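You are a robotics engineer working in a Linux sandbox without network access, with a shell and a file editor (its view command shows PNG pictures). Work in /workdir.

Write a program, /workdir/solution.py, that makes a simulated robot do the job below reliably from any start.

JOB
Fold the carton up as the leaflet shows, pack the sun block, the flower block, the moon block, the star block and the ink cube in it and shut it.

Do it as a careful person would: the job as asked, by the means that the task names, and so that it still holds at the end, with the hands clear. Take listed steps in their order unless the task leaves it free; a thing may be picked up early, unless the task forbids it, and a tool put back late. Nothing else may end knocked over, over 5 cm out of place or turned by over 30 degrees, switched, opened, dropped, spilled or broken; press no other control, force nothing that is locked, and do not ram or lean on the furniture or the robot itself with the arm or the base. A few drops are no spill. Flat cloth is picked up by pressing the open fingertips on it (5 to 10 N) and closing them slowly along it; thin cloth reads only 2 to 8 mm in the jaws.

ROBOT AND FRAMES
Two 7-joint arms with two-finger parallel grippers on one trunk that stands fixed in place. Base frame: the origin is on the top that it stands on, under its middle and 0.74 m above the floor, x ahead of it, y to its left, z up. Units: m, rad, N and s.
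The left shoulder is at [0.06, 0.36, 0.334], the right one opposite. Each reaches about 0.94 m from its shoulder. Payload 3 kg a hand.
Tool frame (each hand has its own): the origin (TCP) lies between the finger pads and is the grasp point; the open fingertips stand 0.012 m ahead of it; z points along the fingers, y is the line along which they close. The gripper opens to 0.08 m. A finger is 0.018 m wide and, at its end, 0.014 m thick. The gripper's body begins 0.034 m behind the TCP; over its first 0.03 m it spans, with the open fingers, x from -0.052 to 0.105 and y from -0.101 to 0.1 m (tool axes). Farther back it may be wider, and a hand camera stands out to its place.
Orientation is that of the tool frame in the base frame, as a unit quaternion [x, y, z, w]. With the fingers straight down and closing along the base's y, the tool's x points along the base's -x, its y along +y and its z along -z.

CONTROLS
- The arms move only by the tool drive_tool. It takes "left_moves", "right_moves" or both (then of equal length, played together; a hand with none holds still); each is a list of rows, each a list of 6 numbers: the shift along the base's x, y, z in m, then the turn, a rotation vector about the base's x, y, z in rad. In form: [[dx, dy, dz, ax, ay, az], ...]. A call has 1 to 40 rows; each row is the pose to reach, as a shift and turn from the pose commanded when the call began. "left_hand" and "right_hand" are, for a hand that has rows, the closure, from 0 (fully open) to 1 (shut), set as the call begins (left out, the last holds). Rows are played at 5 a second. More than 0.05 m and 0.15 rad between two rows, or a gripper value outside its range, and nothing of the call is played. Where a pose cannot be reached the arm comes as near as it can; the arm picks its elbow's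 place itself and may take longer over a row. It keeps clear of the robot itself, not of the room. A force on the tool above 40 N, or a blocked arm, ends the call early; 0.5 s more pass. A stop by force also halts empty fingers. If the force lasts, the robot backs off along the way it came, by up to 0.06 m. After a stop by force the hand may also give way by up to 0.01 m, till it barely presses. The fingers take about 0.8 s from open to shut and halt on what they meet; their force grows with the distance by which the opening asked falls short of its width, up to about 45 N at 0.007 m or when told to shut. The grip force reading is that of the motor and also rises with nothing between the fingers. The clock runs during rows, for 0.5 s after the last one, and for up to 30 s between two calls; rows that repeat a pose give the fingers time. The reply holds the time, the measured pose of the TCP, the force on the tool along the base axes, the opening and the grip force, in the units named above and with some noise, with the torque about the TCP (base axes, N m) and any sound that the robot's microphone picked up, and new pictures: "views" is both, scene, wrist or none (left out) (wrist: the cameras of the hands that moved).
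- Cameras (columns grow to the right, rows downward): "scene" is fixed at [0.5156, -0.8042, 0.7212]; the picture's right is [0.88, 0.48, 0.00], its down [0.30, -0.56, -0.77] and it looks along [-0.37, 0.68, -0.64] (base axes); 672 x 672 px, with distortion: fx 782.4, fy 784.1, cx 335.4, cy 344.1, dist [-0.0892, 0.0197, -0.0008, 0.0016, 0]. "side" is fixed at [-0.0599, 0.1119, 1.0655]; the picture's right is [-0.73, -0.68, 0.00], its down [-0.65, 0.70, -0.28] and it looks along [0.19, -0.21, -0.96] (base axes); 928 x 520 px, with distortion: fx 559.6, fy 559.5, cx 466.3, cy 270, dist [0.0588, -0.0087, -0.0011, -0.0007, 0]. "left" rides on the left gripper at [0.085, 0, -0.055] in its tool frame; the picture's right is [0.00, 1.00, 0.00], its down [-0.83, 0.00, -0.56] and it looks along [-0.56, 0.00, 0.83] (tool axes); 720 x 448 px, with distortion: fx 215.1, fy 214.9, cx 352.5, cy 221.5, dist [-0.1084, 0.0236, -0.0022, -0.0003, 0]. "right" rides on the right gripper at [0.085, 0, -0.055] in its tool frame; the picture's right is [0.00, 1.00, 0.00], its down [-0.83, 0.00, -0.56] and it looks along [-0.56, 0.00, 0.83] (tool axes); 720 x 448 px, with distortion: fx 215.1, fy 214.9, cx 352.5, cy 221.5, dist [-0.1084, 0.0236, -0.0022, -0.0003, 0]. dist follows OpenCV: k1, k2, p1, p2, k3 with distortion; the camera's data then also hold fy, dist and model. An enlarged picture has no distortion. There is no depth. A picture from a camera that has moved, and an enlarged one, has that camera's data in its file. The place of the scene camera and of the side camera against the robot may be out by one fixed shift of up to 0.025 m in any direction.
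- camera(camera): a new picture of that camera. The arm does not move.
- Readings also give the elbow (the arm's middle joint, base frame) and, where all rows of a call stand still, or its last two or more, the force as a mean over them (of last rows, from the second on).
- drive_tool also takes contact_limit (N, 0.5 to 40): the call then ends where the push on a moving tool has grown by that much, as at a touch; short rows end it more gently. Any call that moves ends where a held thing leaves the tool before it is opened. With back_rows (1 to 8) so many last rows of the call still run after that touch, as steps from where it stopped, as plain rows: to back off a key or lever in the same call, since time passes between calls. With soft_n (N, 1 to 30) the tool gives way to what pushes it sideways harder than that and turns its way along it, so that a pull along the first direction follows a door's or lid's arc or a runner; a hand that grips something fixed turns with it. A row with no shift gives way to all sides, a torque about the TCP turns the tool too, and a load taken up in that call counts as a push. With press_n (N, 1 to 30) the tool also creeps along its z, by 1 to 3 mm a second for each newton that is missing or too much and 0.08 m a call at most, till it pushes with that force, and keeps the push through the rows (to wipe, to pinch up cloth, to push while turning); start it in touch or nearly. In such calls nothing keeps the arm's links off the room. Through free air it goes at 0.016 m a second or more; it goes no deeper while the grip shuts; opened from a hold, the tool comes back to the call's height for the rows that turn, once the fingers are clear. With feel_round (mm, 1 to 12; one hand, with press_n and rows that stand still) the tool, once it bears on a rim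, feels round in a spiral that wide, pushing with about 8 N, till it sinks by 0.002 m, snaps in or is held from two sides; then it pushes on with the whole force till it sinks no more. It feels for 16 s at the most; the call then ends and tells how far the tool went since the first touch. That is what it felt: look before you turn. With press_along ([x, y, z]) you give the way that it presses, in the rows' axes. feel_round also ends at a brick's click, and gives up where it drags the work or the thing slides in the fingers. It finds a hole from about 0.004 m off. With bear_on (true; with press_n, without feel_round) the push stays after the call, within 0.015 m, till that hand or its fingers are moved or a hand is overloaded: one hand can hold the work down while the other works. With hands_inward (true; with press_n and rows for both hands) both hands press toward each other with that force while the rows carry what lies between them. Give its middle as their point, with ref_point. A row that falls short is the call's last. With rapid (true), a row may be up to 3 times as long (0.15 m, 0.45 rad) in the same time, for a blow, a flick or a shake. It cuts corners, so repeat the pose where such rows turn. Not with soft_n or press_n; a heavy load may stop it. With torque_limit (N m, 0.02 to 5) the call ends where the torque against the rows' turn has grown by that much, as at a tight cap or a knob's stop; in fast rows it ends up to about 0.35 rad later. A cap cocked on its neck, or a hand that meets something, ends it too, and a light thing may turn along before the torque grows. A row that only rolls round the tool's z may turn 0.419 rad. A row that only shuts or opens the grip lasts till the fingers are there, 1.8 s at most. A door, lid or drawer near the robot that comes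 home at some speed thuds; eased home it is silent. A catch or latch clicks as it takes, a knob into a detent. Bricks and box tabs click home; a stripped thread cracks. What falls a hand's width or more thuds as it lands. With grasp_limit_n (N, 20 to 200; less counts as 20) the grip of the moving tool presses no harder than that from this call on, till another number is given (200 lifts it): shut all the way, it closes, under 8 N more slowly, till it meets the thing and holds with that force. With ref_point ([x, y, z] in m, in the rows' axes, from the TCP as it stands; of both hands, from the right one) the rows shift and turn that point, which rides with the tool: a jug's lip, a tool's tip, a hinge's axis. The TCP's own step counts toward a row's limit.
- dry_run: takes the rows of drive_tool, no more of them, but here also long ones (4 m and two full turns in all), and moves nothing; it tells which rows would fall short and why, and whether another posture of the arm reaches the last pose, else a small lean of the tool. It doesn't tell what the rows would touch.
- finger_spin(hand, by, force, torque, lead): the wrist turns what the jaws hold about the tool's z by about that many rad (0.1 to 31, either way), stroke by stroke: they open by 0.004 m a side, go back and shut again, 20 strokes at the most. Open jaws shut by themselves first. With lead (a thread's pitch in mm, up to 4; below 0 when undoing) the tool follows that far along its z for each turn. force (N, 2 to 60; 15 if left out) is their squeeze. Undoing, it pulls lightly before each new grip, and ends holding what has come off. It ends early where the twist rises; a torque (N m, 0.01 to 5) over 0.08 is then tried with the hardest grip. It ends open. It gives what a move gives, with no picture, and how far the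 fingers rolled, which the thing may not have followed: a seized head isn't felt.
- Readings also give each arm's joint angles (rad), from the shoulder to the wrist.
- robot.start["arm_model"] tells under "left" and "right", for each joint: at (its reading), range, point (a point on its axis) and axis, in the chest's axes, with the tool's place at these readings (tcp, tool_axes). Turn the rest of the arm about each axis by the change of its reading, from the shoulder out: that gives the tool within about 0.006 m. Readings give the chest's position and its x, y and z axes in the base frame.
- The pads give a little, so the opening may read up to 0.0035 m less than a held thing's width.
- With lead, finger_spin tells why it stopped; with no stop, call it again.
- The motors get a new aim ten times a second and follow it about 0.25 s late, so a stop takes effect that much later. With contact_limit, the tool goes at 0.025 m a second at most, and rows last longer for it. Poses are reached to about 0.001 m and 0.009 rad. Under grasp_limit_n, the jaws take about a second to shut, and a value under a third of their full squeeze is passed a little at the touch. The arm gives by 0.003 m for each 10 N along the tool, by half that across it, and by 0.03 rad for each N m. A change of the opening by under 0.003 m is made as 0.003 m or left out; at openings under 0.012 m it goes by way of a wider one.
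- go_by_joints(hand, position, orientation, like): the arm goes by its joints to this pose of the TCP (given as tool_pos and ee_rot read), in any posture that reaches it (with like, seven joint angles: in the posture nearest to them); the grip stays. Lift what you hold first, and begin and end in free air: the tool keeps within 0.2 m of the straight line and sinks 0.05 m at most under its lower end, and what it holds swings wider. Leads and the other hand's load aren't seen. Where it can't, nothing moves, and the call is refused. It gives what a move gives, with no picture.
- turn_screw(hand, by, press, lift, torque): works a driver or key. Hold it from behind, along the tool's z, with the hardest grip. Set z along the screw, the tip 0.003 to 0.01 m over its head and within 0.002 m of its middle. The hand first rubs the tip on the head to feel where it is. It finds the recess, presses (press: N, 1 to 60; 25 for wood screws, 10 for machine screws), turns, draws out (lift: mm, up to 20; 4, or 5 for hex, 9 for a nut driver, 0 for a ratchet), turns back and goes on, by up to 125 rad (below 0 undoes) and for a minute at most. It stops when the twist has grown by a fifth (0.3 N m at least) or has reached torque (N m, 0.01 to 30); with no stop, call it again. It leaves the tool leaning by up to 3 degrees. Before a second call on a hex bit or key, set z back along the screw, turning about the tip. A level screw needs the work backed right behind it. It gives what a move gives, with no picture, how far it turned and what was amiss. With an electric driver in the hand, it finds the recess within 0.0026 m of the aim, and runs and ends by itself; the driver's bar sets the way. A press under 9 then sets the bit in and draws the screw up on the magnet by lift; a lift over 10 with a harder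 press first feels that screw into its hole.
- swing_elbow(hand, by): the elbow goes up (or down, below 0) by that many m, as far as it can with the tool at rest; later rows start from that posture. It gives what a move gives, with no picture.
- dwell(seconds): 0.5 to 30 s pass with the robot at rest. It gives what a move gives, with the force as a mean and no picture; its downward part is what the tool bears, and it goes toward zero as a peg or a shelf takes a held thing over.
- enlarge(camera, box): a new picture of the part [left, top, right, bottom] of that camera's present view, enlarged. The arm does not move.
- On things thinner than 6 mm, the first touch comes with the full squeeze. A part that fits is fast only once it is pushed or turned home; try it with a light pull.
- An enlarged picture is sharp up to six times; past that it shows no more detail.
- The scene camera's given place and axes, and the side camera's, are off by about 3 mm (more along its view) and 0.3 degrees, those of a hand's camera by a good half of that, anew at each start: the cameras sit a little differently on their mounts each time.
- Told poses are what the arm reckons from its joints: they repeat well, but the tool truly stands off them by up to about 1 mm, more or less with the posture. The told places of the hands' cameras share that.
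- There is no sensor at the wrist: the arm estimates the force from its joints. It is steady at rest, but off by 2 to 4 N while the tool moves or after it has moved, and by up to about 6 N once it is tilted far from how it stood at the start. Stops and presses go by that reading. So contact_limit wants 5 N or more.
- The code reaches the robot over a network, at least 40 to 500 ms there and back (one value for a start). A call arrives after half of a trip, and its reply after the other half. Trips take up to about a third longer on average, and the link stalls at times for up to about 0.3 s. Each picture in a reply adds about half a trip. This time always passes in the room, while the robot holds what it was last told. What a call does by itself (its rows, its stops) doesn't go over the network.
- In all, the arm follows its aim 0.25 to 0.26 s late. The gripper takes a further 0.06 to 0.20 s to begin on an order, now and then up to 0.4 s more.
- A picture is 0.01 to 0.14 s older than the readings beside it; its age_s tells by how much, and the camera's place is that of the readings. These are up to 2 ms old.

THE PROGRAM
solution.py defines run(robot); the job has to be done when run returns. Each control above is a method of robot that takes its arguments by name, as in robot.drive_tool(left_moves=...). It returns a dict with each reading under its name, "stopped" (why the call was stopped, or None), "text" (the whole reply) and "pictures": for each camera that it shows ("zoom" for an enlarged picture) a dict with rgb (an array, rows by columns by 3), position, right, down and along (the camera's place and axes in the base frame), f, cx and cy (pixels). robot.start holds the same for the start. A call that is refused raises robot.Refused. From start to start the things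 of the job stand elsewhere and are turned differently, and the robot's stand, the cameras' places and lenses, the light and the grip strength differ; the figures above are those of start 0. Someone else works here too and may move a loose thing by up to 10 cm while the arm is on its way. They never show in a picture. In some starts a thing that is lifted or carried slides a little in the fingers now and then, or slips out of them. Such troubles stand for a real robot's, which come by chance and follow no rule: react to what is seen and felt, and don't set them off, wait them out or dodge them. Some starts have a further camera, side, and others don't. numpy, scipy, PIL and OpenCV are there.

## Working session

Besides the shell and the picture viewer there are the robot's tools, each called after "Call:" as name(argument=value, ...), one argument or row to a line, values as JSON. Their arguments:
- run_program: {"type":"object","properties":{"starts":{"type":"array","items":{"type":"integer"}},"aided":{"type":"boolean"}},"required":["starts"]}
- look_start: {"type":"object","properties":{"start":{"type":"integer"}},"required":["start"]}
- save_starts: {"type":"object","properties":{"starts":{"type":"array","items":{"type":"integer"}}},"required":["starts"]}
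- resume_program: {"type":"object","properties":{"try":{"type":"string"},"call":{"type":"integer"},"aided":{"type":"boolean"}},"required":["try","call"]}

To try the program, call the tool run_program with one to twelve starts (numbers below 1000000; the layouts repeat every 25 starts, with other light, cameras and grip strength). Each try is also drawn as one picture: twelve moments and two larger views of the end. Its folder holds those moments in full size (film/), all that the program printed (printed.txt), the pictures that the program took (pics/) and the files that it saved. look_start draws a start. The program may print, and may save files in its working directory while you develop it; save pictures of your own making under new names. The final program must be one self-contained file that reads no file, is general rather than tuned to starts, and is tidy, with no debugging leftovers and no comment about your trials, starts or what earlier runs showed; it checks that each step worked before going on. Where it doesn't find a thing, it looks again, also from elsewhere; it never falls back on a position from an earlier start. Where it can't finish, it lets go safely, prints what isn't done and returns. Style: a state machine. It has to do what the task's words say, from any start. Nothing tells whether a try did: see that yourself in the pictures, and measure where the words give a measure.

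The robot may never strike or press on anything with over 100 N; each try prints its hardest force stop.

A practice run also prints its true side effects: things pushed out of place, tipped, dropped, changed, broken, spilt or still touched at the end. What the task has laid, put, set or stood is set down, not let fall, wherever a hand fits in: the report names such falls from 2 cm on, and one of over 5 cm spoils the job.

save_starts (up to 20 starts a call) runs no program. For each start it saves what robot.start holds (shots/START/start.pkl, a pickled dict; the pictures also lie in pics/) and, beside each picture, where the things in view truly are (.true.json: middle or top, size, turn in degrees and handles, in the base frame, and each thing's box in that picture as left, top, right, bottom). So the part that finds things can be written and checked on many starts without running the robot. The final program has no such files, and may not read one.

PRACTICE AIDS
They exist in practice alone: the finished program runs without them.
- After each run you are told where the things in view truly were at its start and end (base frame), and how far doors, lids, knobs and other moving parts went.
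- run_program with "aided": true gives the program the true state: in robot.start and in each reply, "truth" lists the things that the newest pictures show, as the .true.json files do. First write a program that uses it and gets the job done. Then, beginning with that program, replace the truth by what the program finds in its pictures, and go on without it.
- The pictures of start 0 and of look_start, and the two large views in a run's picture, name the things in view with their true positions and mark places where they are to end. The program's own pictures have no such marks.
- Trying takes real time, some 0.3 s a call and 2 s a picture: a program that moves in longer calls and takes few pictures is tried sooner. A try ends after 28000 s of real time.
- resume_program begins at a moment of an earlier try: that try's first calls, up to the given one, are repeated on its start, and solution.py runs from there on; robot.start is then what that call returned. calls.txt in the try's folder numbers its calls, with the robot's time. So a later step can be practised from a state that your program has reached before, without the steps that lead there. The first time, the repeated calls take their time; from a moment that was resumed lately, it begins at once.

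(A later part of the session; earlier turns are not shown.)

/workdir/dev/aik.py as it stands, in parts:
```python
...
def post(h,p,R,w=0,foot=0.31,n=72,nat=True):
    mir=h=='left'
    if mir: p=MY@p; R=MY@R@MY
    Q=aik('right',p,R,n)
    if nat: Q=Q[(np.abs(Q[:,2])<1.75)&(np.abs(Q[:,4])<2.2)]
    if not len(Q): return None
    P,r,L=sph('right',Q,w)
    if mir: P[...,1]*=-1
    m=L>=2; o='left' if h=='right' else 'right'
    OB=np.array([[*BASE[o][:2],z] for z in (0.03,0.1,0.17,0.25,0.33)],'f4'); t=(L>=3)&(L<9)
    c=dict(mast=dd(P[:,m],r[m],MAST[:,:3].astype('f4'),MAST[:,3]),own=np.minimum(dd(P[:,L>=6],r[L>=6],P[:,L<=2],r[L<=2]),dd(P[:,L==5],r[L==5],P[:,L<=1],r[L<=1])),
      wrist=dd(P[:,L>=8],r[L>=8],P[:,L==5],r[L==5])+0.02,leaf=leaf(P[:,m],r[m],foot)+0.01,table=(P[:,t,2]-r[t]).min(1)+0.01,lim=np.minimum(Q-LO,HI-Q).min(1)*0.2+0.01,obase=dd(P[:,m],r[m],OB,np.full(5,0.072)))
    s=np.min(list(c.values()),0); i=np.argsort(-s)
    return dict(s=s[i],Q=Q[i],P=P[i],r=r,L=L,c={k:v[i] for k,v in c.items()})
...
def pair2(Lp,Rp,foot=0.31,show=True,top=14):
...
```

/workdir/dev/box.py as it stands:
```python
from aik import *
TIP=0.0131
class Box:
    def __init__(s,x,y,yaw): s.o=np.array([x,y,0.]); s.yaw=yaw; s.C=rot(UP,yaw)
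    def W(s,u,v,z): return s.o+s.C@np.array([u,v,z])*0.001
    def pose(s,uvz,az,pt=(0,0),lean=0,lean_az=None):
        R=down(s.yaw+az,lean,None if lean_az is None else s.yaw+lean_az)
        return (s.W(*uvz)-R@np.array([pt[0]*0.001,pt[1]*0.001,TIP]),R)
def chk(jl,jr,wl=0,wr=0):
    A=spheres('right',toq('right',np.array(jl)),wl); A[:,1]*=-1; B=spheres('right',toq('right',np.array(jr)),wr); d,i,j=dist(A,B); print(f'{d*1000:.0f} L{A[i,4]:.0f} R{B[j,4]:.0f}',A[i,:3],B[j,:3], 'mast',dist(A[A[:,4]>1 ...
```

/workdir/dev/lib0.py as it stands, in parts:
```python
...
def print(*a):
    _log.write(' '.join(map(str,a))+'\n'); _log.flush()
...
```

```bash
cd /workdir/dev && cat > t.py <<'EOF'
from box import *
import sys
def ear(B,s,e,phi,az,lean=0,la=0,r=40):
    a=np.radians(phi); d=np.array([-s*np.sin(a),e*np.cos(a)]); n=np.array([s*np.cos(a),e*np.sin(a)])
    p=np.array([s*82,e*68])+r*d+14*n
    return B.pose((*p,30),az,(0,0),lean,la)
for cx,cy in ((0.24,-0.135),(0.28,-0.135)):
 B=Box(cx,cy,180); print(cx,cy)
 for s,e in ((1,-1),(1,1)):
  for azh in (90,-90):
    for az in (0,90,180,-90):
      H=(*B.pose((-s*82,-e*45,32),azh),0.003); sc=[]
      for phi in (0,45,90,145):
        W=(*ear(B,s,e,phi,az),0)
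        sc.append(pair2(W,H,foot=0.42,show=False) if e<0 else pair2(H,W,foot=0.42,show=False))
      print(s,e,'holder',azh,'worker',az,np.round(np.array(sc)*1000))
EOF
python3 t.py | cut -c1-120
```

```text
0.24 -0.135
1 -1 holder 90 worker 0 [-23.  -3.  15.   2.]
1 -1 holder 90 worker 90 [-25.  -1.  14.   4.]
1 -1 holder 90 worker 180 [13. 45. 15.  2.]
1 -1 holder 90 worker -90 [-25.  -1.  29.  25.]
1 -1 holder -90 worker 0 [-23.  -3.  15.   2.]
1 -1 holder -90 worker 90 [-25.  -1.  14.   4.]
1 -1 holder -90 worker 180 [13. 45. 13.  1.]
1 -1 holder -90 worker -90 [-25.  -1.  14.   4.]
1 1 holder 90 worker 0 [-1000.    12.    15.     2.]
1 1 holder 90 worker 90 [-1000.    13.    14.     4.]
1 1 holder 90 worker 180 [-1000.    11.    13.     1.]
1 1 holder 90 worker -90 [-1000.    13.    14.     4.]
1 1 holder -90 worker 0 [-1000.    12.    15.     2.]
1 1 holder -90 worker 90 [-1000.    12.    32.    25.]
1 1 holder -90 worker 180 [-1000.    11.    15.     2.]
1 1 holder -90 worker -90 [-1000.    12.    14.     4.]
0.28 -0.135
1 -1 holder 90 worker 0 [ 3. 17. 15.  2.]
1 -1 holder 90 worker 90 [ 5. 17. 14.  4.]
1 -1 holder 90 worker 180 [17. 17. 15.  2.]
1 -1 holder 90 worker -90 [ 5. 17. 17. 17.]
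1 -1 holder -90 worker 0 [ 3. 17. 15.  2.]
1 -1 holder -90 worker 90 [ 5. 17. 14.  4.]
1 -1 holder -90 worker 180 [17. 17. 13.  1.]
1 -1 holder -90 worker -90 [ 5. 17. 14.  4.]
1 1 holder 90 worker 0 [15. 17. 15.  2.]
1 1 holder 90 worker 90 [16. 17. 14.  4.]
1 1 holder 90 worker 180 [14. 17. 13.  1.]
1 1 holder 90 worker -90 [16. 17. 14.  4.]
1 1 holder -90 worker 0 [15. 17. 15.  2.]
1 1 holder -90 worker 90 [16. 17. 17. 17.]
1 1 holder -90 worker 180 [14. 17. 15.  2.]
1 1 holder -90 worker -90 [16. 17. 14.  4.]
```

```bash
cd /workdir/dev && cat > t.py <<'EOF'
from box import *
import sys
def ear(B,s,e,phi,az,lean=0,la=0,r=38):
    a=np.radians(phi); d=np.array([-s*np.sin(a),e*np.cos(a)]); n=np.array([s*np.cos(a),e*np.sin(a)])
    p=np.array([s*82,e*68])+r*d+13*n
    return B.pose((*p,30),az,(0,0),lean,la)
B=Box(0.25,-0.135,180)
for s,e in ((1,-1),(1,1),(-1,-1),(-1,1)):
  for azh in (90,-90):
    for az in (0,90,180,-90):
      H=(*B.pose((-s*82,-e*45,32),azh),0.003); sc=[]
      for phi in (0,45,90,145):
        W=(*ear(B,s,e,phi,az),0)
        sc.append(pair2(W,H,foot=0.42,show=False) if s>0 else pair2(H,W,foot=0.42,show=False))
      print(s,e,'holder',azh,'worker',az,np.round(np.array(sc)*1000))
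EOF
python3 t.py | cut -c1-120
```

```text
1 -1 holder 90 worker 0 [-19.   6.  15.   4.]
1 -1 holder 90 worker 90 [-19.   8.  15.   6.]
1 -1 holder 90 worker 180 [24. 42. 15.  4.]
1 -1 holder 90 worker -90 [-19.   8.  37.  27.]
1 -1 holder -90 worker 0 [-19.   6.  15.   4.]
1 -1 holder -90 worker 90 [-19.   8.  15.   6.]
1 -1 holder -90 worker 180 [24. 42. 14.  3.]
1 -1 holder -90 worker -90 [-19.   8.  15.   6.]
1 1 holder 90 worker 0 [ 6. 19.  1. -9.]
1 1 holder 90 worker 90 [  7.   1. -25. -31.]
1 1 holder 90 worker 180 [ 6. 19.  1. -9.]
1 1 holder 90 worker -90 [24. 19. -1. -7.]
1 1 holder -90 worker 0 [ 6. 18.  5. -8.]
1 1 holder -90 worker 90 [  7.   1. -25. -30.]
1 1 holder -90 worker 180 [ 6. 19.  5. -8.]
1 1 holder -90 worker -90 [24. 19.  3. -7.]
-1 -1 holder 90 worker 0 [ 25.   6. -21. -26.]
-1 -1 holder 90 worker 90 [ 26.   2. -18. -22.]
-1 -1 holder 90 worker 180 [ 25.   6. -22. -26.]
-1 -1 holder 90 worker -90 [ 25.   2. -18.  17.]
-1 -1 holder -90 worker 0 [ 39.  17. -10. -16.]
-1 -1 holder -90 worker 90 [ 30.  18. -10. -17.]
-1 -1 holder -90 worker 180 [ 28.  17. -10. -16.]
-1 -1 holder -90 worker -90 [30. 18. -9.  6.]
-1 1 holder 90 worker 0 [40. 40. 14.  3.]
-1 1 holder 90 worker 90 [30. 40. 15.  6.]
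-1 1 holder 90 worker 180 [28. 40. 15.  4.]
-1 1 holder 90 worker -90 [30. 40. 15.  6.]
-1 1 holder -90 worker 0 [41. 42. 15.  4.]
-1 1 holder -90 worker 90 [30. 42. 42. 27.]
-1 1 holder -90 worker 180 [28. 42. 15.  4.]
-1 1 holder -90 worker -90 [30. 42. 15.  6.]
```

```bash
cd /workdir/dev && cat > t.py <<'EOF'
from box import *
import sys
def ear(B,s,e,phi,az,lean=0,la=0,r=42):
    a=np.radians(phi); d=np.array([-s*np.sin(a),e*np.cos(a)]); n=np.array([s*np.cos(a),e*np.sin(a)])
    p=np.array([s*84,e*68])+r*d+13*n
    return B.pose((*p,30),az,(0,0),lean,la)
B=Box(0.24,-0.135,180)
def row(H,s,e,az,lean=0,la=0,lh=False):
    sc=[]
    for phi in (0,45,90,145):
        W=(*ear(B,s,e,phi,az,lean,la),0)
        sc.append(pair2(H,W,foot=0.42,show=False) if lh else pair2(W,H,foot=0.42,show=False))
    return np.round(np.array(sc)*1000).astype(int).tolist()
for (u,v,azh) in ((-35,160,90),(-40,200,90),(-60,190,180)):
  H=(*B.pose((u,v,3),azh),0.08); print('right holds',u,v,azh)
  for s,e in ((1,-1),(-1,-1),(1,1),(-1,1)):
    print('  ',s,e,[(az,row(H,s,e,az)) for az in (0,180,-90)])
H=(*B.pose((0,-155,3),-90),0.08); print('left holds')
for az in (0,20,45,90):
  for lean,la in ((0,0),(20,200),(30,200),(30,225)):
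    print('  ',az,lean,la,row(H,1,1,az,lean,la,True))
print([(az,row(H,-1,1,az,lh=True)) for az in (0,45,90)])
EOF
python3 t.py | cut -c1-160
```

```text
right holds -35 160 90
   1 -1 [(0, [-25, -3, 29, 54]), (180, [12, 45, 54, 54]), (-90, [-27, -1, 30, 54])]
   -1 -1 [(0, [54, 54, 54, 42]), (180, [35, 54, 54, 42]), (-90, [37, 54, 54, 54])]
   1 1 [(0, [-6, -28, -42, -11]), (180, [-6, -28, -42, -11]), (-90, [-2, -22, -4, 36])]
   -1 1 [(0, [-47, -53, -62, -29]), (180, [-47, -53, -62, -29]), (-90, [-33, -34, -25, 9])]
right holds -40 200 90
   1 -1 [(0, [-25, -3, 29, 51]), (180, [12, 45, 51, 51]), (-90, [-27, -1, 30, 51])]
   -1 -1 [(0, [51, 51, 51, 51]), (180, [35, 51, 51, 51]), (-90, [37, 51, 51, 51])]
   1 1 [(0, [-6, -22, -11, 29]), (180, [-6, -22, -11, 29]), (-90, [19, 15, 36, 51])]
   -1 1 [(0, [-40, -43, -32, 0]), (180, [-40, -43, -32, 0]), (-90, [7, -12, 9, 48])]
right holds -60 190 180
   1 -1 [(0, [-25, -3, 29, 54]), (180, [12, 45, 54, 54]), (-90, [-27, -1, 30, 54])]
   -1 -1 [(0, [54, 54, 54, 23]), (180, [35, 54, 54, 23]), (-90, [37, 54, 54, 49])]
   1 1 [(0, [-6, 26, 26, 54]), (180, [-6, -7, -13, 27]), (-90, [19, -7, -13, 26])]
   -1 1 [(0, [-35, -65, -36, -39]), (180, [-39, -65, -36, -39]), (-90, [-37, -48, -31, -10])]
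left holds
   0 0 0 [-1000, 11, 27, 48]
   0 20 200 [22, -1000, 25, 30]
   0 30 200 [14, 32, 42, 22]
   0 30 225 [21, 35, 46, 9]
   20 0 0 [-1000, 10, 27, 29]
   20 20 200 [19, -1000, 27, 37]
   20 30 200 [15, 30, 50, 33]
   20 30 225 [18, 36, 40, 21]
   45 0 0 [-1000, -3, 30, 33]
   45 20 200 [-1, -1000, 25, 39]
   45 30 200 [14, 31, 41, 40]
   45 30 225 [20, 34, 42, 21]
   90 0 0 [-1000, 13, 33, 51]
   90 20 200 [26, -1000, 27, 37]
   90 30 200 [15, 30, 37, 37]
   90 30 225 [19, 36, 41, 21]
[(0, [40, 58, 58, 46]), (45, [51, 58, 56, 42]), (90, [37, 58, 58, 51])]
```

```bash
cd /workdir/dev && python3 - <<'EOF' | cut -c1-200
src=open('t.py').read().split('for (u,v,azh)')[0]; exec(src)
for (u,v,azh,ln) in ((-45,235,90,0),(-45,225,90,10),(-30,235,90,0),(-60,215,90,15)):
  H=(*B.pose((u,v,3),azh,(0,0),ln,90),0.08); print('right holds',u,v,azh,ln)
  pair2((*ear(B,-1,1,45,-90),0),H,foot=0.42)
  for s,e in ((1,1),(-1,1)):
    print('  ',s,e,[(az,row(H,s,e,az)) for az in (-90,-135)])
for ls in (10,20):
  for (u,z,l) in ((120,20,0),(83,39,0),(83,39,8),(53,26,15),(53,26,20)):
    print(ls,u,z,l,end='');pair2((*B.pose((u,20,z),0,(-9.5,0),l,0),0.048),(*B.pose((-84,20,6),0,(9.5,0),ls,180),0.048),foot=0.42)
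EOF
```

```text
right holds -45 235 90 0
  score 18 arms=18 L[] R[] [1.24, 0.73, -0.05, 1.8, 0.06, 0.62, -0.42] [-0.36, 0.33, -0.01, 2.81, -2.17, -0.0, 0.22]
   1 1 [(-90, [19, 25, 38, 54]), (-135, [14, 16, 23, 54])]
   -1 1 [(-90, [30, 18, 43, 54]), (-135, [25, 19, 36, 54])]
right holds -45 225 90 10
  score 23 arms=23 L[] R[] [1.24, 0.73, -0.05, 1.8, 0.06, 0.62, -0.42] [-0.77, 0.42, 0.25, 2.79, -2.17, -0.06, 0.06]
   1 1 [(-90, [19, 27, 39, 43]), (-135, [14, 20, 27, 43])]
   -1 1 [(-90, [34, 23, 43, 43]), (-135, [30, 29, 39, 43])]
right holds -30 235 90 0
  score 23 arms=23 L[] R[] [1.24, 0.73, -0.05, 1.8, 0.06, 0.62, -0.42] [-0.62, 0.32, 0.19, 2.87, -2.15, 0.07, 0.14]
   1 1 [(-90, [19, 22, 33, 39]), (-135, [14, 6, 18, 39])]
   -1 1 [(-90, [37, 23, 39, 39]), (-135, [32, 22, 39, 39])]
right holds -60 215 90 15
  score 20 arms=20 L[] R[own=26 table=35 lim=29] [1.24, 0.73, -0.05, 1.8, 0.06, 0.62, -0.42] [-0.53, 0.4, -0.0, 2.94, -1.3, -0.23, -0.83]
   1 1 [(-90, [19, 27, 35, 35]), (-135, [14, 26, 32, 35])]
   -1 1 [(-90, [23, 20, 35, 35]), (-135, [23, 23, 28, 35])]
10 120 20 0  score 38 arms=40 L[] R[] [0.93, 0.57, 0.47, 2.27, -0.63, 0.43, 1.92] [-0.05, 0.37, 0.51, 2.74, -0.43, 0.25, 0.87]
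10 83 39 0  score 39 arms=39 L[] R[] [1.59, 0.46, -0.16, 2.3, 0.19, 0.4, 1.27] [0.84, 0.31, -0.12, 2.73, 0.58, 0.28, 0.14]
10 83 39 8  score 40 arms=40 L[] R[] [1.27, 0.46, 0.13, 2.29, -0.5, 0.41, 1.83] [-0.05, 0.37, 0.51, 2.74, -0.43, 0.25, 0.87]
10 53 26 15  score 27 arms=27 L[mast=33] R[] [1.69, 0.52, -0.3, 2.28, -0.34, 0.33, 1.75] [0.84, 0.31, -0.12, 2.73, 0.58, 0.28, 0.14]
10 53 26 20  score 27 arms=31 L[mast=27] R[] [1.76, 0.54, -0.36, 2.27, -0.49, 0.35, 1.92] [0.59, 0.31, 0.07, 2.75, 0.36, 0.24, 0.3]
20 120 20 0  score 38 arms=62 L[] R[] [0.93, 0.57, 0.47, 2.27, -0.63, 0.43, 1.92] [0.74, 0.34, -0.11, 2.63, 0.51, 0.51, 0.14]
20 83 39 0  score 44 arms=52 L[] R[] [1.36, 0.45, 0.04, 2.3, -0.04, 0.39, 1.43] [0.74, 0.34, -0.11, 2.63, 0.51, 0.51, 0.14]
20 83 39 8  score 40 arms=62 L[] R[] [1.27, 0.46, 0.13, 2.29, -0.5, 0.41, 1.83] [0.74, 0.34, -0.11, 2.63, 0.51, 0.51, 0.14]
20 53 26 15  score 40 arms=40 L[] R[] [1.48, 0.51, -0.11, 2.27, -0.57, 0.38, 1.92] [0.74, 0.34, -0.11, 2.63, 0.51, 0.51, 0.14]
20 53 26 20  score 27 arms=47 L[mast=27] R[] [1.76, 0.54, -0.36, 2.27, -0.49, 0.35, 1.92] [0.74, 0.34, -0.11, 2.63, 0.51, 0.51, 0.14]
```

```bash
cd /workdir/dev && sed -i 's/np.abs(Q\[:,2\])<1.75)&(np.abs(Q\[:,4\])<2.2)/np.abs(Q[:,2])<0.9)\&(np.abs(Q[:,4])<1.2)/' aik.py && python3 - <<'EOF' | cut -c1-200
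src=open('t.py').read().split('def row')[0]; exec(src)
def rw(H,s,e,az,lean,la):
    sc=[]
    for phi in (0,45,90,145):
        W=(*ear(B,s,e,phi,az,lean[min(phi//45,3)],la,r=38),0)
        sc.append(pair2(W,H,foot=0.42,show=False) if s>0 else pair2(H,W,foot=0.42,show=False))
    return np.round(np.array(sc)*1000).astype(int).tolist()
for s,e in ((1,1),(-1,-1)):
  for vh in (-e*45,0):
   for azh in (90,-90):
    H=(*B.pose((-s*84,vh,32),azh),0.003)
    print(s,e,vh,azh,[(az,rw(H,s,e,az,(0,10,22,25),0 if s>0 else 180)) for az in (0,-90,90,180)])
EOF
```

```text
1 1 -45 90 [(0, [-5, 11, 20, 25]), (-90, [23, 24, 20, 14]), (90, [-4, 14, 19, 20]), (180, [-5, 9, 19, 25])]
1 1 -45 -90 [(0, [-5, 11, 21, 25]), (-90, [23, 24, 20, 14]), (90, [-4, 14, 19, 20]), (180, [-5, 9, 19, 25])]
1 1 0 90 [(0, [-5, 11, 19, 22]), (-90, [23, 22, 20, -3]), (90, [-4, 14, 19, -3]), (180, [-5, 9, 19, -1])]
1 1 0 -90 [(0, [-5, 11, 19, 22]), (-90, [23, 23, 20, -3]), (90, [-4, 14, 19, -3]), (180, [-5, 9, 19, -1])]
-1 -1 45 90 [(0, [26, 33, 39, 37]), (-90, [25, 26, 41, 38]), (90, [26, 31, 39, 38]), (180, [26, 34, 39, 35])]
-1 -1 45 -90 [(0, [43, 43, 39, 37]), (-90, [37, 42, 42, 38]), (90, [37, 45, 39, 38]), (180, [35, 43, 39, 35])]
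-1 -1 0 90 [(0, [14, 26, 28, -1]), (-90, [19, 26, 31, -3]), (90, [13, 26, 30, -3]), (180, [14, 26, 28, 22])]
-1 -1 0 -90 [(0, [28, 35, 28, -1]), (-90, [28, 34, 31, -3]), (90, [28, 34, 30, -3]), (180, [27, 35, 28, 22])]
```

```bash
cd /workdir; ls; ls dev; cat dev/lib0.py; cat dev/replay.py; cat mk lg
```

```text
__pycache__
chk.py
dev
lg
mk
mont.py
parts.py
pics
r1.py
rect.py
runs
shots
solution.py
start0
tape.py
top.py
truths.py
v
aik.py
box.py
e1.py
e10.py
e11.py
e12.py
e13.py
e14.py
e15.py
e2.py
e3.py
e4.py
e5.py
e6.py
e7.py
e8.py
e9.py
kin.py
lib0.py
replay.py
t.py
t1.py
t2.py
import numpy as np, cv2, pickle, time
from scipy.spatial.transform import Rotation as Rot
np.set_printoptions(precision=4,suppress=True,linewidth=200)
_log=open('log.txt','w')
def print(*a):
    _log.write(' '.join(map(str,a))+'\n'); _log.flush()
def unit(v):
    v=np.asarray(v,float); return v/np.linalg.norm(v)
def rot(axis,deg): return Rot.from_rotvec(unit(axis)*np.radians(deg)).as_matrix()
def frame(z,x):
    z=unit(z); x=unit(np.asarray(x,float)-z*(z@x)); return np.c_[x,np.cross(z,x),z]
UP=np.array([0,0,1.])
def down(az,lean=0,lean_az=None):
    "fingers down, camera toward azimuth az; the body leans by lean deg toward azimuth lean_az"
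    a=np.radians(az); R=frame([0,0,-1],[np.cos(a),np.sin(a),0])
    if lean:
        b=np.radians(az if lean_az is None else lean_az)
        R=rot([-np.sin(b),np.cos(b),0],lean)@R
    return R
def project(c,P):
    d=np.asarray(P)-np.array(c['position']); z=d@np.array(c['along']); x=d@np.array(c['right'])/z; y=d@np.array(c['down'])/z
    if 'dist' in c:
        k1,k2,p1,p2,k3=c['dist']; r2=x*x+y*y; g=1+k1*r2+k2*r2**2+k3*r2**3
        x,y=x*g+2*p1*x*y+p2*(r2+2*x*x), y*g+p1*(r2+2*y*y)+2*p2*x*y
    return c['cx']+c['f']*x, c['cy']+c.get('fy',c['f'])*y
class Bot:
    def __init__(s,robot):
        s.r=robot; s.last=robot.start; s.cmd={}; s.T={}; s.pics=dict(robot.start.get('pictures',{})); s.note(robot.start); s.n=0
        for h in ('left','right'): s.sync(h)
    def note(s,o):
        if 'left_tool_pos' in o: s.last=o
        for t in o.get('truth',[]) or []: s.T[t['name']]=t
        if o.get('pictures'): s.fresh=[t['name'] for t in o.get('truth',[])]
        s.pics.update(o.get('pictures',{}) or {})
    def pose(s,h): return np.array(s.last[h+'_tool_pos']),Rot.from_quat(s.last[h+'_ee_rot']).as_matrix()
    def force(s,h): return np.array(s.last[h+'_wrist_force'])
    def sync(s,h): s.cmd[h]=s.pose(h)
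    def show(s,tag='',hs=('left','right')):
        o=s.last
        print(f"[{tag}] #{getattr(s.r,'_n',0)} t={o['t']}", 'STOP '+str(o['stopped'])[:110] if o['stopped'] else '')
        for h in hs:
            p,R=s.pose(h); cp,cR=s.cmd[h]
            f=lambda a,n=1:' '.join(f'{x:.{n}f}' for x in a)
            print(f"   {h[0]} p={f(p*1000,0)} e={f((p-cp)*1000)} F={f(o[h+'_wrist_force'],0)} op={o[h+'_opening']*1000:.0f}"+(f" q={f(o[h+'_joint angles'])}" if "out of" in o["text"] else ''))
        ex=[l for l in o['text'].split('\n') if not l.startswith(('t:','left_','right_','chest','pictures','stopped','left joints allow','stops so far','right joints allow'))]
        if ex: print('   ',ex)
    def go(s,left=None,right=None,step=0.03,turn=0.13,hold=0,grip=None,tag='',**kw):
        ways={h:(w if isinstance(w,list) else [w]) for h,w in (('left',left),('right',right)) if w is not None}
        m=max(len(w) for w in ways.values())
        for h in ways: ways[h]=[s.cmd[h]]+ways[h]+[ways[h][-1]]*(m-len(ways[h]))
        path={h:[] for h in ways}
        for i in range(m):
            n=1
            for h,w in ways.items():
                n=max(n,np.linalg.norm(w[i+1][0]-w[i][0])/step,Rot.from_matrix(w[i+1][1]@w[i][1].T).magnitude()/turn)
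            n=int(np.ceil(n-1e-6))
            for h,w in ways.items():
                rv=Rot.from_matrix(w[i+1][1]@w[i][1].T).as_rotvec()
                for k in range(1,n+1):
                    path[h].append((w[i][0]+(w[i+1][0]-w[i][0])*k/n,Rot.from_rotvec(rv*k/n).as_matrix()@w[i][1]))
        for h in path: path[h]+=[path[h][-1]]*hold
        N=len(next(iter(path.values())))
        for a in range(0,N,40):
            args=dict(kw)
            if a+40<N: args.pop('views',None)
            for h in path:
                p0,R0=s.cmd[h]
                args[h+'_moves']=[[*map(float,p-p0),*map(float,Rot.from_matrix(R@R0.T).as_rotvec())] for p,R in path[h][a:a+40]]
                if grip and h in grip: args[h+'_hand']=float(grip[h])
            o=s.r.drive_tool(**args); s.note(o); s.n+=1
            for h in path: s.cmd[h]=path[h][a:a+40][-1]
            if 'out of reach' in o['text']:
                s.show(tag,list(path)); s.cam('scene'); raise SystemExit
            if o['stopped'] or 'press_n' in kw or 'soft_n' in kw:
                if o['stopped']: s.show(tag,list(path))
                for h in path: s.sync(h)
                if o['stopped']: return o
        s.show(tag,list(path))
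        return o
    def by(s,h,d,**kw):
        p,R=s.cmd[h]; return s.go(**{h:(p+np.array(d,float),R)},**kw)
    def joints(s,h,p,R,like=None):
        kw={} if like is None else {'like':[float(x) for x in like]}
        o=s.r.go_by_joints(hand=h,position=[float(x) for x in p],orientation=[float(x) for x in Rot.from_matrix(R).as_quat()],**kw); s.note(o); s.cmd[h]=(np.array(p,float),R); s.show('joints')
    def cam(s,c):
        o=s.r.camera(camera=c); s.note(o); return o['pictures'][c]
    def zoom(s,cam,p,w):
        c=s.pics[cam]; u,v=project(c,p); r=w*c['f']/((np.array(p)-c['position'])@c['along'])
        H,W=c['rgb'].shape[:2]
        box=[int(max(0,u-r*W/H)),int(max(0,v-r)),int(min(W,u+r*W/H)),int(min(H,v+r))]
        o=s.r.enlarge(camera=cam,box=box); s.note(o); s.fresh=[t['name'] for t in o.get('truth',[])]; return o['pictures']['zoom']
    def carton(s):
        c=s.T['carton']; print('   carton',c['centre'],c['yaw'],c['tilt'],{''.join(w[0] for w in n[7:].split()):t['now'] for n,t in s.T.items() if n.startswith('carton ') and abs(t.get('now',0))>0.5 and n in s.fresh})
        o=np.array(c['centre']); o[2]=0; return o,rot(UP,c['yaw'])
TIP=0.0131
class Box:
    def __init__(s,x,y,yaw): s.o=np.array([x,y,0.]); s.yaw=yaw; s.C=rot(UP,yaw)
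    def W(s,u,v,z): return s.o+s.C@np.array([u,v,z])*0.001
    def pose(s,uvz,az,pt=(0,0),lean=0,lean_az=None):
        "tool point pt (x,y in mm at the fingertips) at uvz; azimuths in the carton frame"
        R=down(s.yaw+az,lean,None if lean_az is None else s.yaw+lean_az)
        return (s.W(*uvz)-R@np.array([pt[0]*0.001,pt[1]*0.001,TIP]),R)

# ---- practice only: record replies, replay the first calls of an earlier try ----
import pickle as _pk, os as _os, traceback as _tb
_inner=run
class _Tape:
    def __init__(s,robot):
        s._r=robot; s._n=0; s.Refused=robot.Refused; s._old=[]; s._f=open('tape.pkl','wb')
        if _RESUME:
            with open(_RESUME[0],'rb') as f:
                s._old=[_pk.load(f) for _ in range(_RESUME[1]+1)]
            s.start=s._unpack(s._old[0][2]); _pk.dump(s._old[0],s._f)
        else:
            s.start=robot.start; _pk.dump(('start',{},s._pack(robot.start)),s._f)
    def _pack(s,o):
        o=dict(o)
        if o.get('pictures'): o['pictures']={k:{**c,'rgb':cv2.imencode('.png',c['rgb'])[1].tobytes()} for k,c in o['pictures'].items()}
        return o
    def _unpack(s,o):
        o=dict(o)
        if o.get('pictures'): o['pictures']={k:{**c,'rgb':cv2.imdecode(np.frombuffer(c['rgb'],'u1'),1)} for k,c in o['pictures'].items()}
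        return o
    def __getattr__(s,name):
        def call(**kw):
            s._n+=1
            if s._n<len(s._old):
                e=s._old[s._n]; _pk.dump(e,s._f); s._f.flush()
                if e[0]!=name: print('REPLAY MISMATCH',s._n,e[0],name); raise SystemExit
                for k in ('left_moves','right_moves'):
                    if (k in kw)!=(k in e[1]) or k in kw and np.abs(np.array(kw[k][-1])-e[1][k][-1]).max()>3e-4: print('REPLAY DIFFERS',s._n,k)
                if s._n==len(s._old)-1: print('=== live from here')
                if 'refused' in e[2]: raise s.Refused(e[2]['refused'])
                return s._unpack(e[2])
            try: o=getattr(s._r,name)(**kw)
            except s.Refused as x:
                _pk.dump((name,kw,{'refused':str(x)}),s._f); s._f.flush(); raise
            _pk.dump((name,kw,s._pack(o)),s._f); s._f.flush(); return o
        return call
def run(robot):
    try: _inner(_Tape(robot))
    except SystemExit: pass
    except Exception: print(_tb.format_exc())
#!/bin/bash
# mk exp [run call]
cd /workdir
if [ -n "$2" ]; then R="('$(ls -d /workdir/runs/$2*)/tape.pkl',$3)"; else R=None; fi
(cat dev/lib0.py dev/$1.py; echo "_RESUME=$R"; cat dev/replay.py) > solution.py
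python3 -m py_compile solution.py && echo ok $R
#!/bin/bash
date; f=$(ls -td /workdir/runs/*|head -1); echo $f
if grep -q '=== live' $f/log.txt; then sed -n '/=== live/,$p' $f/log.txt; else cat $f/log.txt; fi | cut -c1-230 | tail -${1:-200}
```

```bash
cd /workdir; cat dev/e15.py; cat dev/aik.py; cat dev/box.py; cat dev/t.py
```

```text
def run(robot):
    b=Bot(robot)
    B=Box(0.2443,-0.093,-165); dz={1:0,-1:0}
    def rep(): b.note(robot.enlarge(camera='right',box=[60,40,660,413])); b.carton()
    def P(s,u,z,lean=0,v=20): return B.pose((s*u,v,z+dz[s]),0,(-s*9.5,0),lean,0 if s>0 else 180)
    b.go(left=[P(1,136,100)],right=[(np.array([0.5,-0.05,0.38]),down(200)),P(-1,136,300)],grip={'left':0.4,'right':0.4})
    def both(seq,**kw): return b.go(left=[P(1,*a) for a in seq],right=[P(-1,*a) for a in seq],hold=1,**kw)
    both([(136,6)])
    both([(136,-2)],step=0.002,tag='touch')
    for s,h in ((1,'left'),(-1,'right')): dz[s]=(b.pose(h)[0][2]-TIP)*1000
    both([(136,0.3,-3),(132,0.3,-3),(130,0,-3),(128,-0.3,-3),(128,6,-3)],step=0.003,tag='edge')
    B=Box(0.24,-0.135,180)
    both([(128,6,-3)],step=0.01,turn=0.05,tag='carried')
    def gap(): return (b.pose('right')[0][0]-b.pose('left')[0][0])*1000
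    both([(128,13,-3)],step=0.003); g0=gap()
    for u in (124,122,120,118,116.5):
        both([(u,13,-3)],step=0.002,tag=f'sq {u}'); print('shrunk',g0-gap())
        if g0-gap()>2.5: break
    rep()
    def dig(t,pre,lean=-3):
        t=np.radians(t); r=48.5-pre; return (81.8+r*np.cos(t)+0.7*np.sin(t),1.5+r*np.sin(t)-0.7*np.cos(t),lean)
    both([dig(20,7),dig(25,6.5),dig(30,6)],step=0.003,tag='30'); rep()
    both([dig(35,6),dig(42,6)],step=0.003,tag='42'); rep()
    both([dig(35,5),dig(28,3),dig(22,0),dig(20,-5),(134,4,0)],step=0.005,tag='rel'); rep()
    def arc(t,pre,lean=0):
        t=np.radians(t); return (81.8+48.5*np.cos(t)+1.5*np.sin(t)-pre, min(39,48.5*np.sin(t)-10),lean)
    def over(t,r=38):
        a=np.radians(t); k=(t-90)/60
        return (81.8+r*np.cos(a)+1.5*np.sin(a),1.5+r*np.sin(a)-1.5*np.cos(a),15*min(1,k*1.2))
    def one(s,seq,**kw): return b.go(**{'left' if s>0 else 'right':[P(s,*a) for a in seq]},hold=1,**kw)
    both([(127.5,6,0)],step=0.003,tag='seat'); rep()
    one(-1,[arc(25,3),arc(30,4),arc(38,4),arc(45,3)],step=0.004,tag='45'); rep()
    one(-1,[arc(t,2) for t in (55,65,75,90)],step=0.005,tag='90'); rep()
    def fold(s,top,waits):
        for wait in waits:
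            one(s,[over(t) for t in (105,115,125,top)],step=0.007,tag=f'{top}'); rep()
            for w in wait: robot.dwell(seconds=w)
            one(s,[over(t) for t in (125,115,105,95)]+[(96,39,0)],step=0.01,tag=f'off {wait}'); rep()
    fold(-1,135,[[10],[20],[30]])
    one(-1,[(96,8,0),(83.8,8,0)],step=0.005,tag='low stop'); rep()
    one(1,[arc(25,3),arc(30,4),arc(38,4),arc(45,3)]+[arc(t,2) for t in (55,65,75,90)],step=0.005,tag='90'); rep()
    fold(1,135,[[30]])
    b.cam('scene')
from kin import *
from kin import _F,_T
def Rz(q):
    c,s=np.cos(q),np.sin(q); T=np.zeros(np.shape(q)+(4,4)); T[...,0,0]=c;T[...,1,1]=c;T[...,0,1]=-s;T[...,1,0]=s;T[...,2,2]=1;T[...,3,3]=1; return T
def inv(T):
    o=np.zeros_like(T); R=np.swapaxes(T[...,:3,:3],-1,-2); o[...,:3,:3]=R; o[...,:3,3]=-(R@T[...,:3,3,None])[...,0]; o[...,3,3]=1; return o
L24=np.hypot(0.316,0.0825); L46=np.hypot(0.384,0.0825); A0=np.arctan2(0.316,0.0825)+np.arctan2(0.384,0.0825)
def aik(h,p,R,n=72):
    E=np.eye(4); E[:3,:3]=R; E[:3,3]=p-BASE[h]
    q7=np.linspace(LO[6],HI[6],n); T6=E@inv(_T)@inv(_F[6]@Rz(q7))
    S=np.array([0,0,0.333]); v=S-T6[:,:3,3]; d=np.linalg.norm(v,axis=1)
    c=(L24**2+L46**2-d*d)/(2*L24*L46); ok=np.abs(c)<1; q4=np.arccos(np.clip(c,-1,1))+A0-2*np.pi
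    s5=(inv(_F[2]@_F[3]@Rz(q4)@_F[4])@np.array([0,0,0,1.]))[:,:3]
    s6=np.einsum('nij,ni->nj',T6[:,:3,:3],v); r=np.hypot(s6[:,0],s6[:,1]); ph=np.arctan2(s6[:,0],s6[:,1])
    c=s5[:,2]/r; ok&=np.abs(c)<1; out=[]
    for sg in (1,-1):
        q6=(ph+sg*np.arccos(np.clip(c,-1,1))+1.3)%(2*np.pi)-1.3
        T5=T6@inv(_F[5]@Rz(q6)); s=np.einsum('nij,ni->nj',T5[:,:3,:3],v)
        q5=(np.arctan2(s5[:,1],s5[:,0])-np.arctan2(s[:,1],s[:,0])+np.pi)%(2*np.pi)-np.pi
        M=(T5@inv(_F[3]@Rz(q4)@_F[4]@Rz(q5)))[:,:3,:3]
        for s2 in (1,-1):
            q2=s2*np.arccos(np.clip(M[:,2,2],-1,1)); q1=np.arctan2(s2*M[:,1,2],s2*M[:,0,2]); q3=np.arctan2(s2*M[:,2,1],-s2*M[:,2,0])
            Q=np.c_[q1,q2,q3,q4,q5,q6,q7]; out.append(Q[ok&(Q>LO).all(1)&(Q<HI).all(1)])
    return np.vstack(out)
def fks(h,Q):
    T=np.tile(np.eye(4),(len(Q),1,1)); T[:,:3,3]=BASE[h]; out=[T]
    for i in range(7): T=T@_F[i]@Rz(Q[:,i]); out.append(T)
    out.append(T@_T); return out
def sph(h,Q,w=0):
    F=fks(h,Q); P=[];r=[];L=[]
    for i,(T,S) in enumerate(zip(F+[F[8]],SPH+[fingers(w)])):
        P.append(np.einsum('nij,kj->nki',T[:,:3,:3],S[:,:3])+T[:,None,:3,3]); r.append(S[:,3]); L+=[i]*len(S)
    return np.concatenate(P,1).astype('f4'),np.concatenate(r).astype('f4'),np.array(L)
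def dd(A,ra,B,rb):
    D=(A*A).sum(-1)[...,:,None]+(B*B).sum(-1)[...,None,:]-2*A@np.swapaxes(B,-1,-2)
    return (np.sqrt(np.maximum(D,0))-ra[:,None]-rb[None,:]).min((-1,-2))
def leaf(P,r,foot,y0=-0.5,y1=0.1):
    d=(foot-P[...,0])*0.866+P[...,2]*0.5; s=(P[...,0]-foot)*0.5+P[...,2]*0.866
    e=np.hypot(np.maximum(s-0.306,0),np.maximum(np.maximum(y0-P[...,1],P[...,1]-y1),0))
    return (np.where(e>0,np.hypot(np.maximum(d,0),e),d)-r).min(-1)
MY=np.diag([1,-1,1.])
def post(h,p,R,w=0,foot=0.31,n=72,nat=True):
    mir=h=='left'
    if mir: p=MY@p; R=MY@R@MY
    Q=aik('right',p,R,n)
    if nat: Q=Q[(np.abs(Q[:,2])<0.9)&(np.abs(Q[:,4])<1.2)]
    if not len(Q): return None
    P,r,L=sph('right',Q,w)
    if mir: P[...,1]*=-1
    m=L>=2; o='left' if h=='right' else 'right'
    OB=np.array([[*BASE[o][:2],z] for z in (0.03,0.1,0.17,0.25,0.33)],'f4'); t=(L>=3)&(L<9)
    c=dict(mast=dd(P[:,m],r[m],MAST[:,:3].astype('f4'),MAST[:,3]),own=np.minimum(dd(P[:,L>=6],r[L>=6],P[:,L<=2],r[L<=2]),dd(P[:,L==5],r[L==5],P[:,L<=1],r[L<=1])),
      wrist=dd(P[:,L>=8],r[L>=8],P[:,L==5],r[L==5])+0.02,leaf=leaf(P[:,m],r[m],foot)+0.01,table=(P[:,t,2]-r[t]).min(1)+0.01,lim=np.minimum(Q-LO,HI-Q).min(1)*0.2+0.01,obase=dd(P[:,m],r[m],OB,np.full(5,0.072)))
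    s=np.min(list(c.values()),0); i=np.argsort(-s)
    return dict(s=s[i],Q=Q[i],P=P[i],r=r,L=L,c={k:v[i] for k,v in c.items()})
def why(a,i): return ' '.join(f'{k}={v[i]*1000:.0f}' for k,v in a['c'].items() if v[i]<0.035)
def pair2(Lp,Rp,foot=0.31,show=True,top=14):
    A=post('left',*Lp,foot=foot); B=post('right',*Rp,foot=foot)
    if A is None or B is None:
        if show: print('  none',A is None,B is None)
        return -1
    def sub(a):
        k=np.where(a['s']>=min(a['s'][0],0.02)-0.005)[0]; k=k[np.argsort(a['Q'][k,2])]; return k[np.unique(np.linspace(0,len(k)-1,top).astype(int))]
    ia,ib=sub(A),sub(B); ma=A['L']>=2; mb=B['L']>=1
    D=dd(A['P'][ia][:,None,ma],A['r'][ma],B['P'][ib][None,:,mb],B['r'][mb])
    sc=np.minimum(np.minimum(D,A['s'][ia,None]),B['s'][None,ib]); i,j=np.unravel_index((np.minimum(sc,0.04)-0.002*(np.abs(A['Q'][ia,2])[:,None]+np.abs(B['Q'][ib,2])[None])).argmax(),sc.shape)
    if show: print(f"  score {sc[i,j]*1000:.0f} arms={D[i,j]*1000:.0f} L[{why(A,ia[i])}] R[{why(B,ib[j])}]",np.round(toj('right',A['Q'][ia[i]]),2).tolist(),np.round(toj('right',B['Q'][ib[j]]),2).tolist())
    return sc[i,j]
if __name__=='__main__':
    p=np.array([0.3,-0.1,0.03]); R=down(195,10); Q=aik('right',p,R); F=fks('right',Q)[8]; print(len(Q),np.abs(F[:,:3,3]-p).max(),np.abs(F[:,:3,:3]-R).max())
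    import sys
    xs=np.arange(0.0,0.42,0.03)
    for h,az,lean,la in (('right',180,0,0),('right',270,0,0),('right',90,0,0),('right',0,0,0),('right',180,20,45),('right',270,20,270),('left',90,0,0),('left',270,0,0)):
        print(h,az,lean,la); print('      '+' '.join(f'{x*100:4.0f}' for x in xs))
        for y in np.arange(0.06,-0.37,-0.04):
            row=[]
            for x in xs:
                a=post(h,np.array([x,y,0.03]),down(az,lean,la),foot=1,n=48); row.append('   .' if a is None or a['s'][0]<0 else f"{min(a['s'][0],0.099)*1000:4.0f}")
            print(f'{y*100:5.0f} '+' '.join(row))
from aik import *
TIP=0.0131
class Box:
    def __init__(s,x,y,yaw): s.o=np.array([x,y,0.]); s.yaw=yaw; s.C=rot(UP,yaw)
    def W(s,u,v,z): return s.o+s.C@np.array([u,v,z])*0.001
    def pose(s,uvz,az,pt=(0,0),lean=0,lean_az=None):
        R=down(s.yaw+az,lean,None if lean_az is None else s.yaw+lean_az)
        return (s.W(*uvz)-R@np.array([pt[0]*0.001,pt[1]*0.001,TIP]),R)
def chk(jl,jr,wl=0,wr=0):
    A=spheres('right',toq('right',np.array(jl)),wl); A[:,1]*=-1; B=spheres('right',toq('right',np.array(jr)),wr); d,i,j=dist(A,B); print(f'{d*1000:.0f} L{A[i,4]:.0f} R{B[j,4]:.0f}',A[i,:3],B[j,:3], 'mast',dist(A[A[:,4]>1],MAST)[0].round(3))
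from box import *
import sys
def ear(B,s,e,phi,az,lean=0,la=0,r=42):
    a=np.radians(phi); d=np.array([-s*np.sin(a),e*np.cos(a)]); n=np.array([s*np.cos(a),e*np.sin(a)])
    p=np.array([s*84,e*68])+r*d+13*n
    return B.pose((*p,30),az,(0,0),lean,la)
B=Box(0.24,-0.135,180)
def row(H,s,e,az,lean=0,la=0,lh=False):
    sc=[]
    for phi in (0,45,90,145):
        W=(*ear(B,s,e,phi,az,lean,la),0)
        sc.append(pair2(H,W,foot=0.42,show=False) if lh else pair2(W,H,foot=0.42,show=False))
    return np.round(np.array(sc)*1000).astype(int).tolist()
for (u,v,azh) in ((-35,160,90),(-40,200,90),(-60,190,180)):
  H=(*B.pose((u,v,3),azh),0.08); print('right holds',u,v,azh)
  for s,e in ((1,-1),(-1,-1),(1,1),(-1,1)):
    print('  ',s,e,[(az,row(H,s,e,az)) for az in (0,180,-90)])
H=(*B.pose((0,-155,3),-90),0.08); print('left holds')
for az in (0,20,45,90):
  for lean,la in ((0,0),(20,200),(30,200),(30,225)):
    print('  ',az,lean,la,row(H,1,1,az,lean,la,True))
print([(az,row(H,-1,1,az,lh=True)) for az in (0,45,90)])
```

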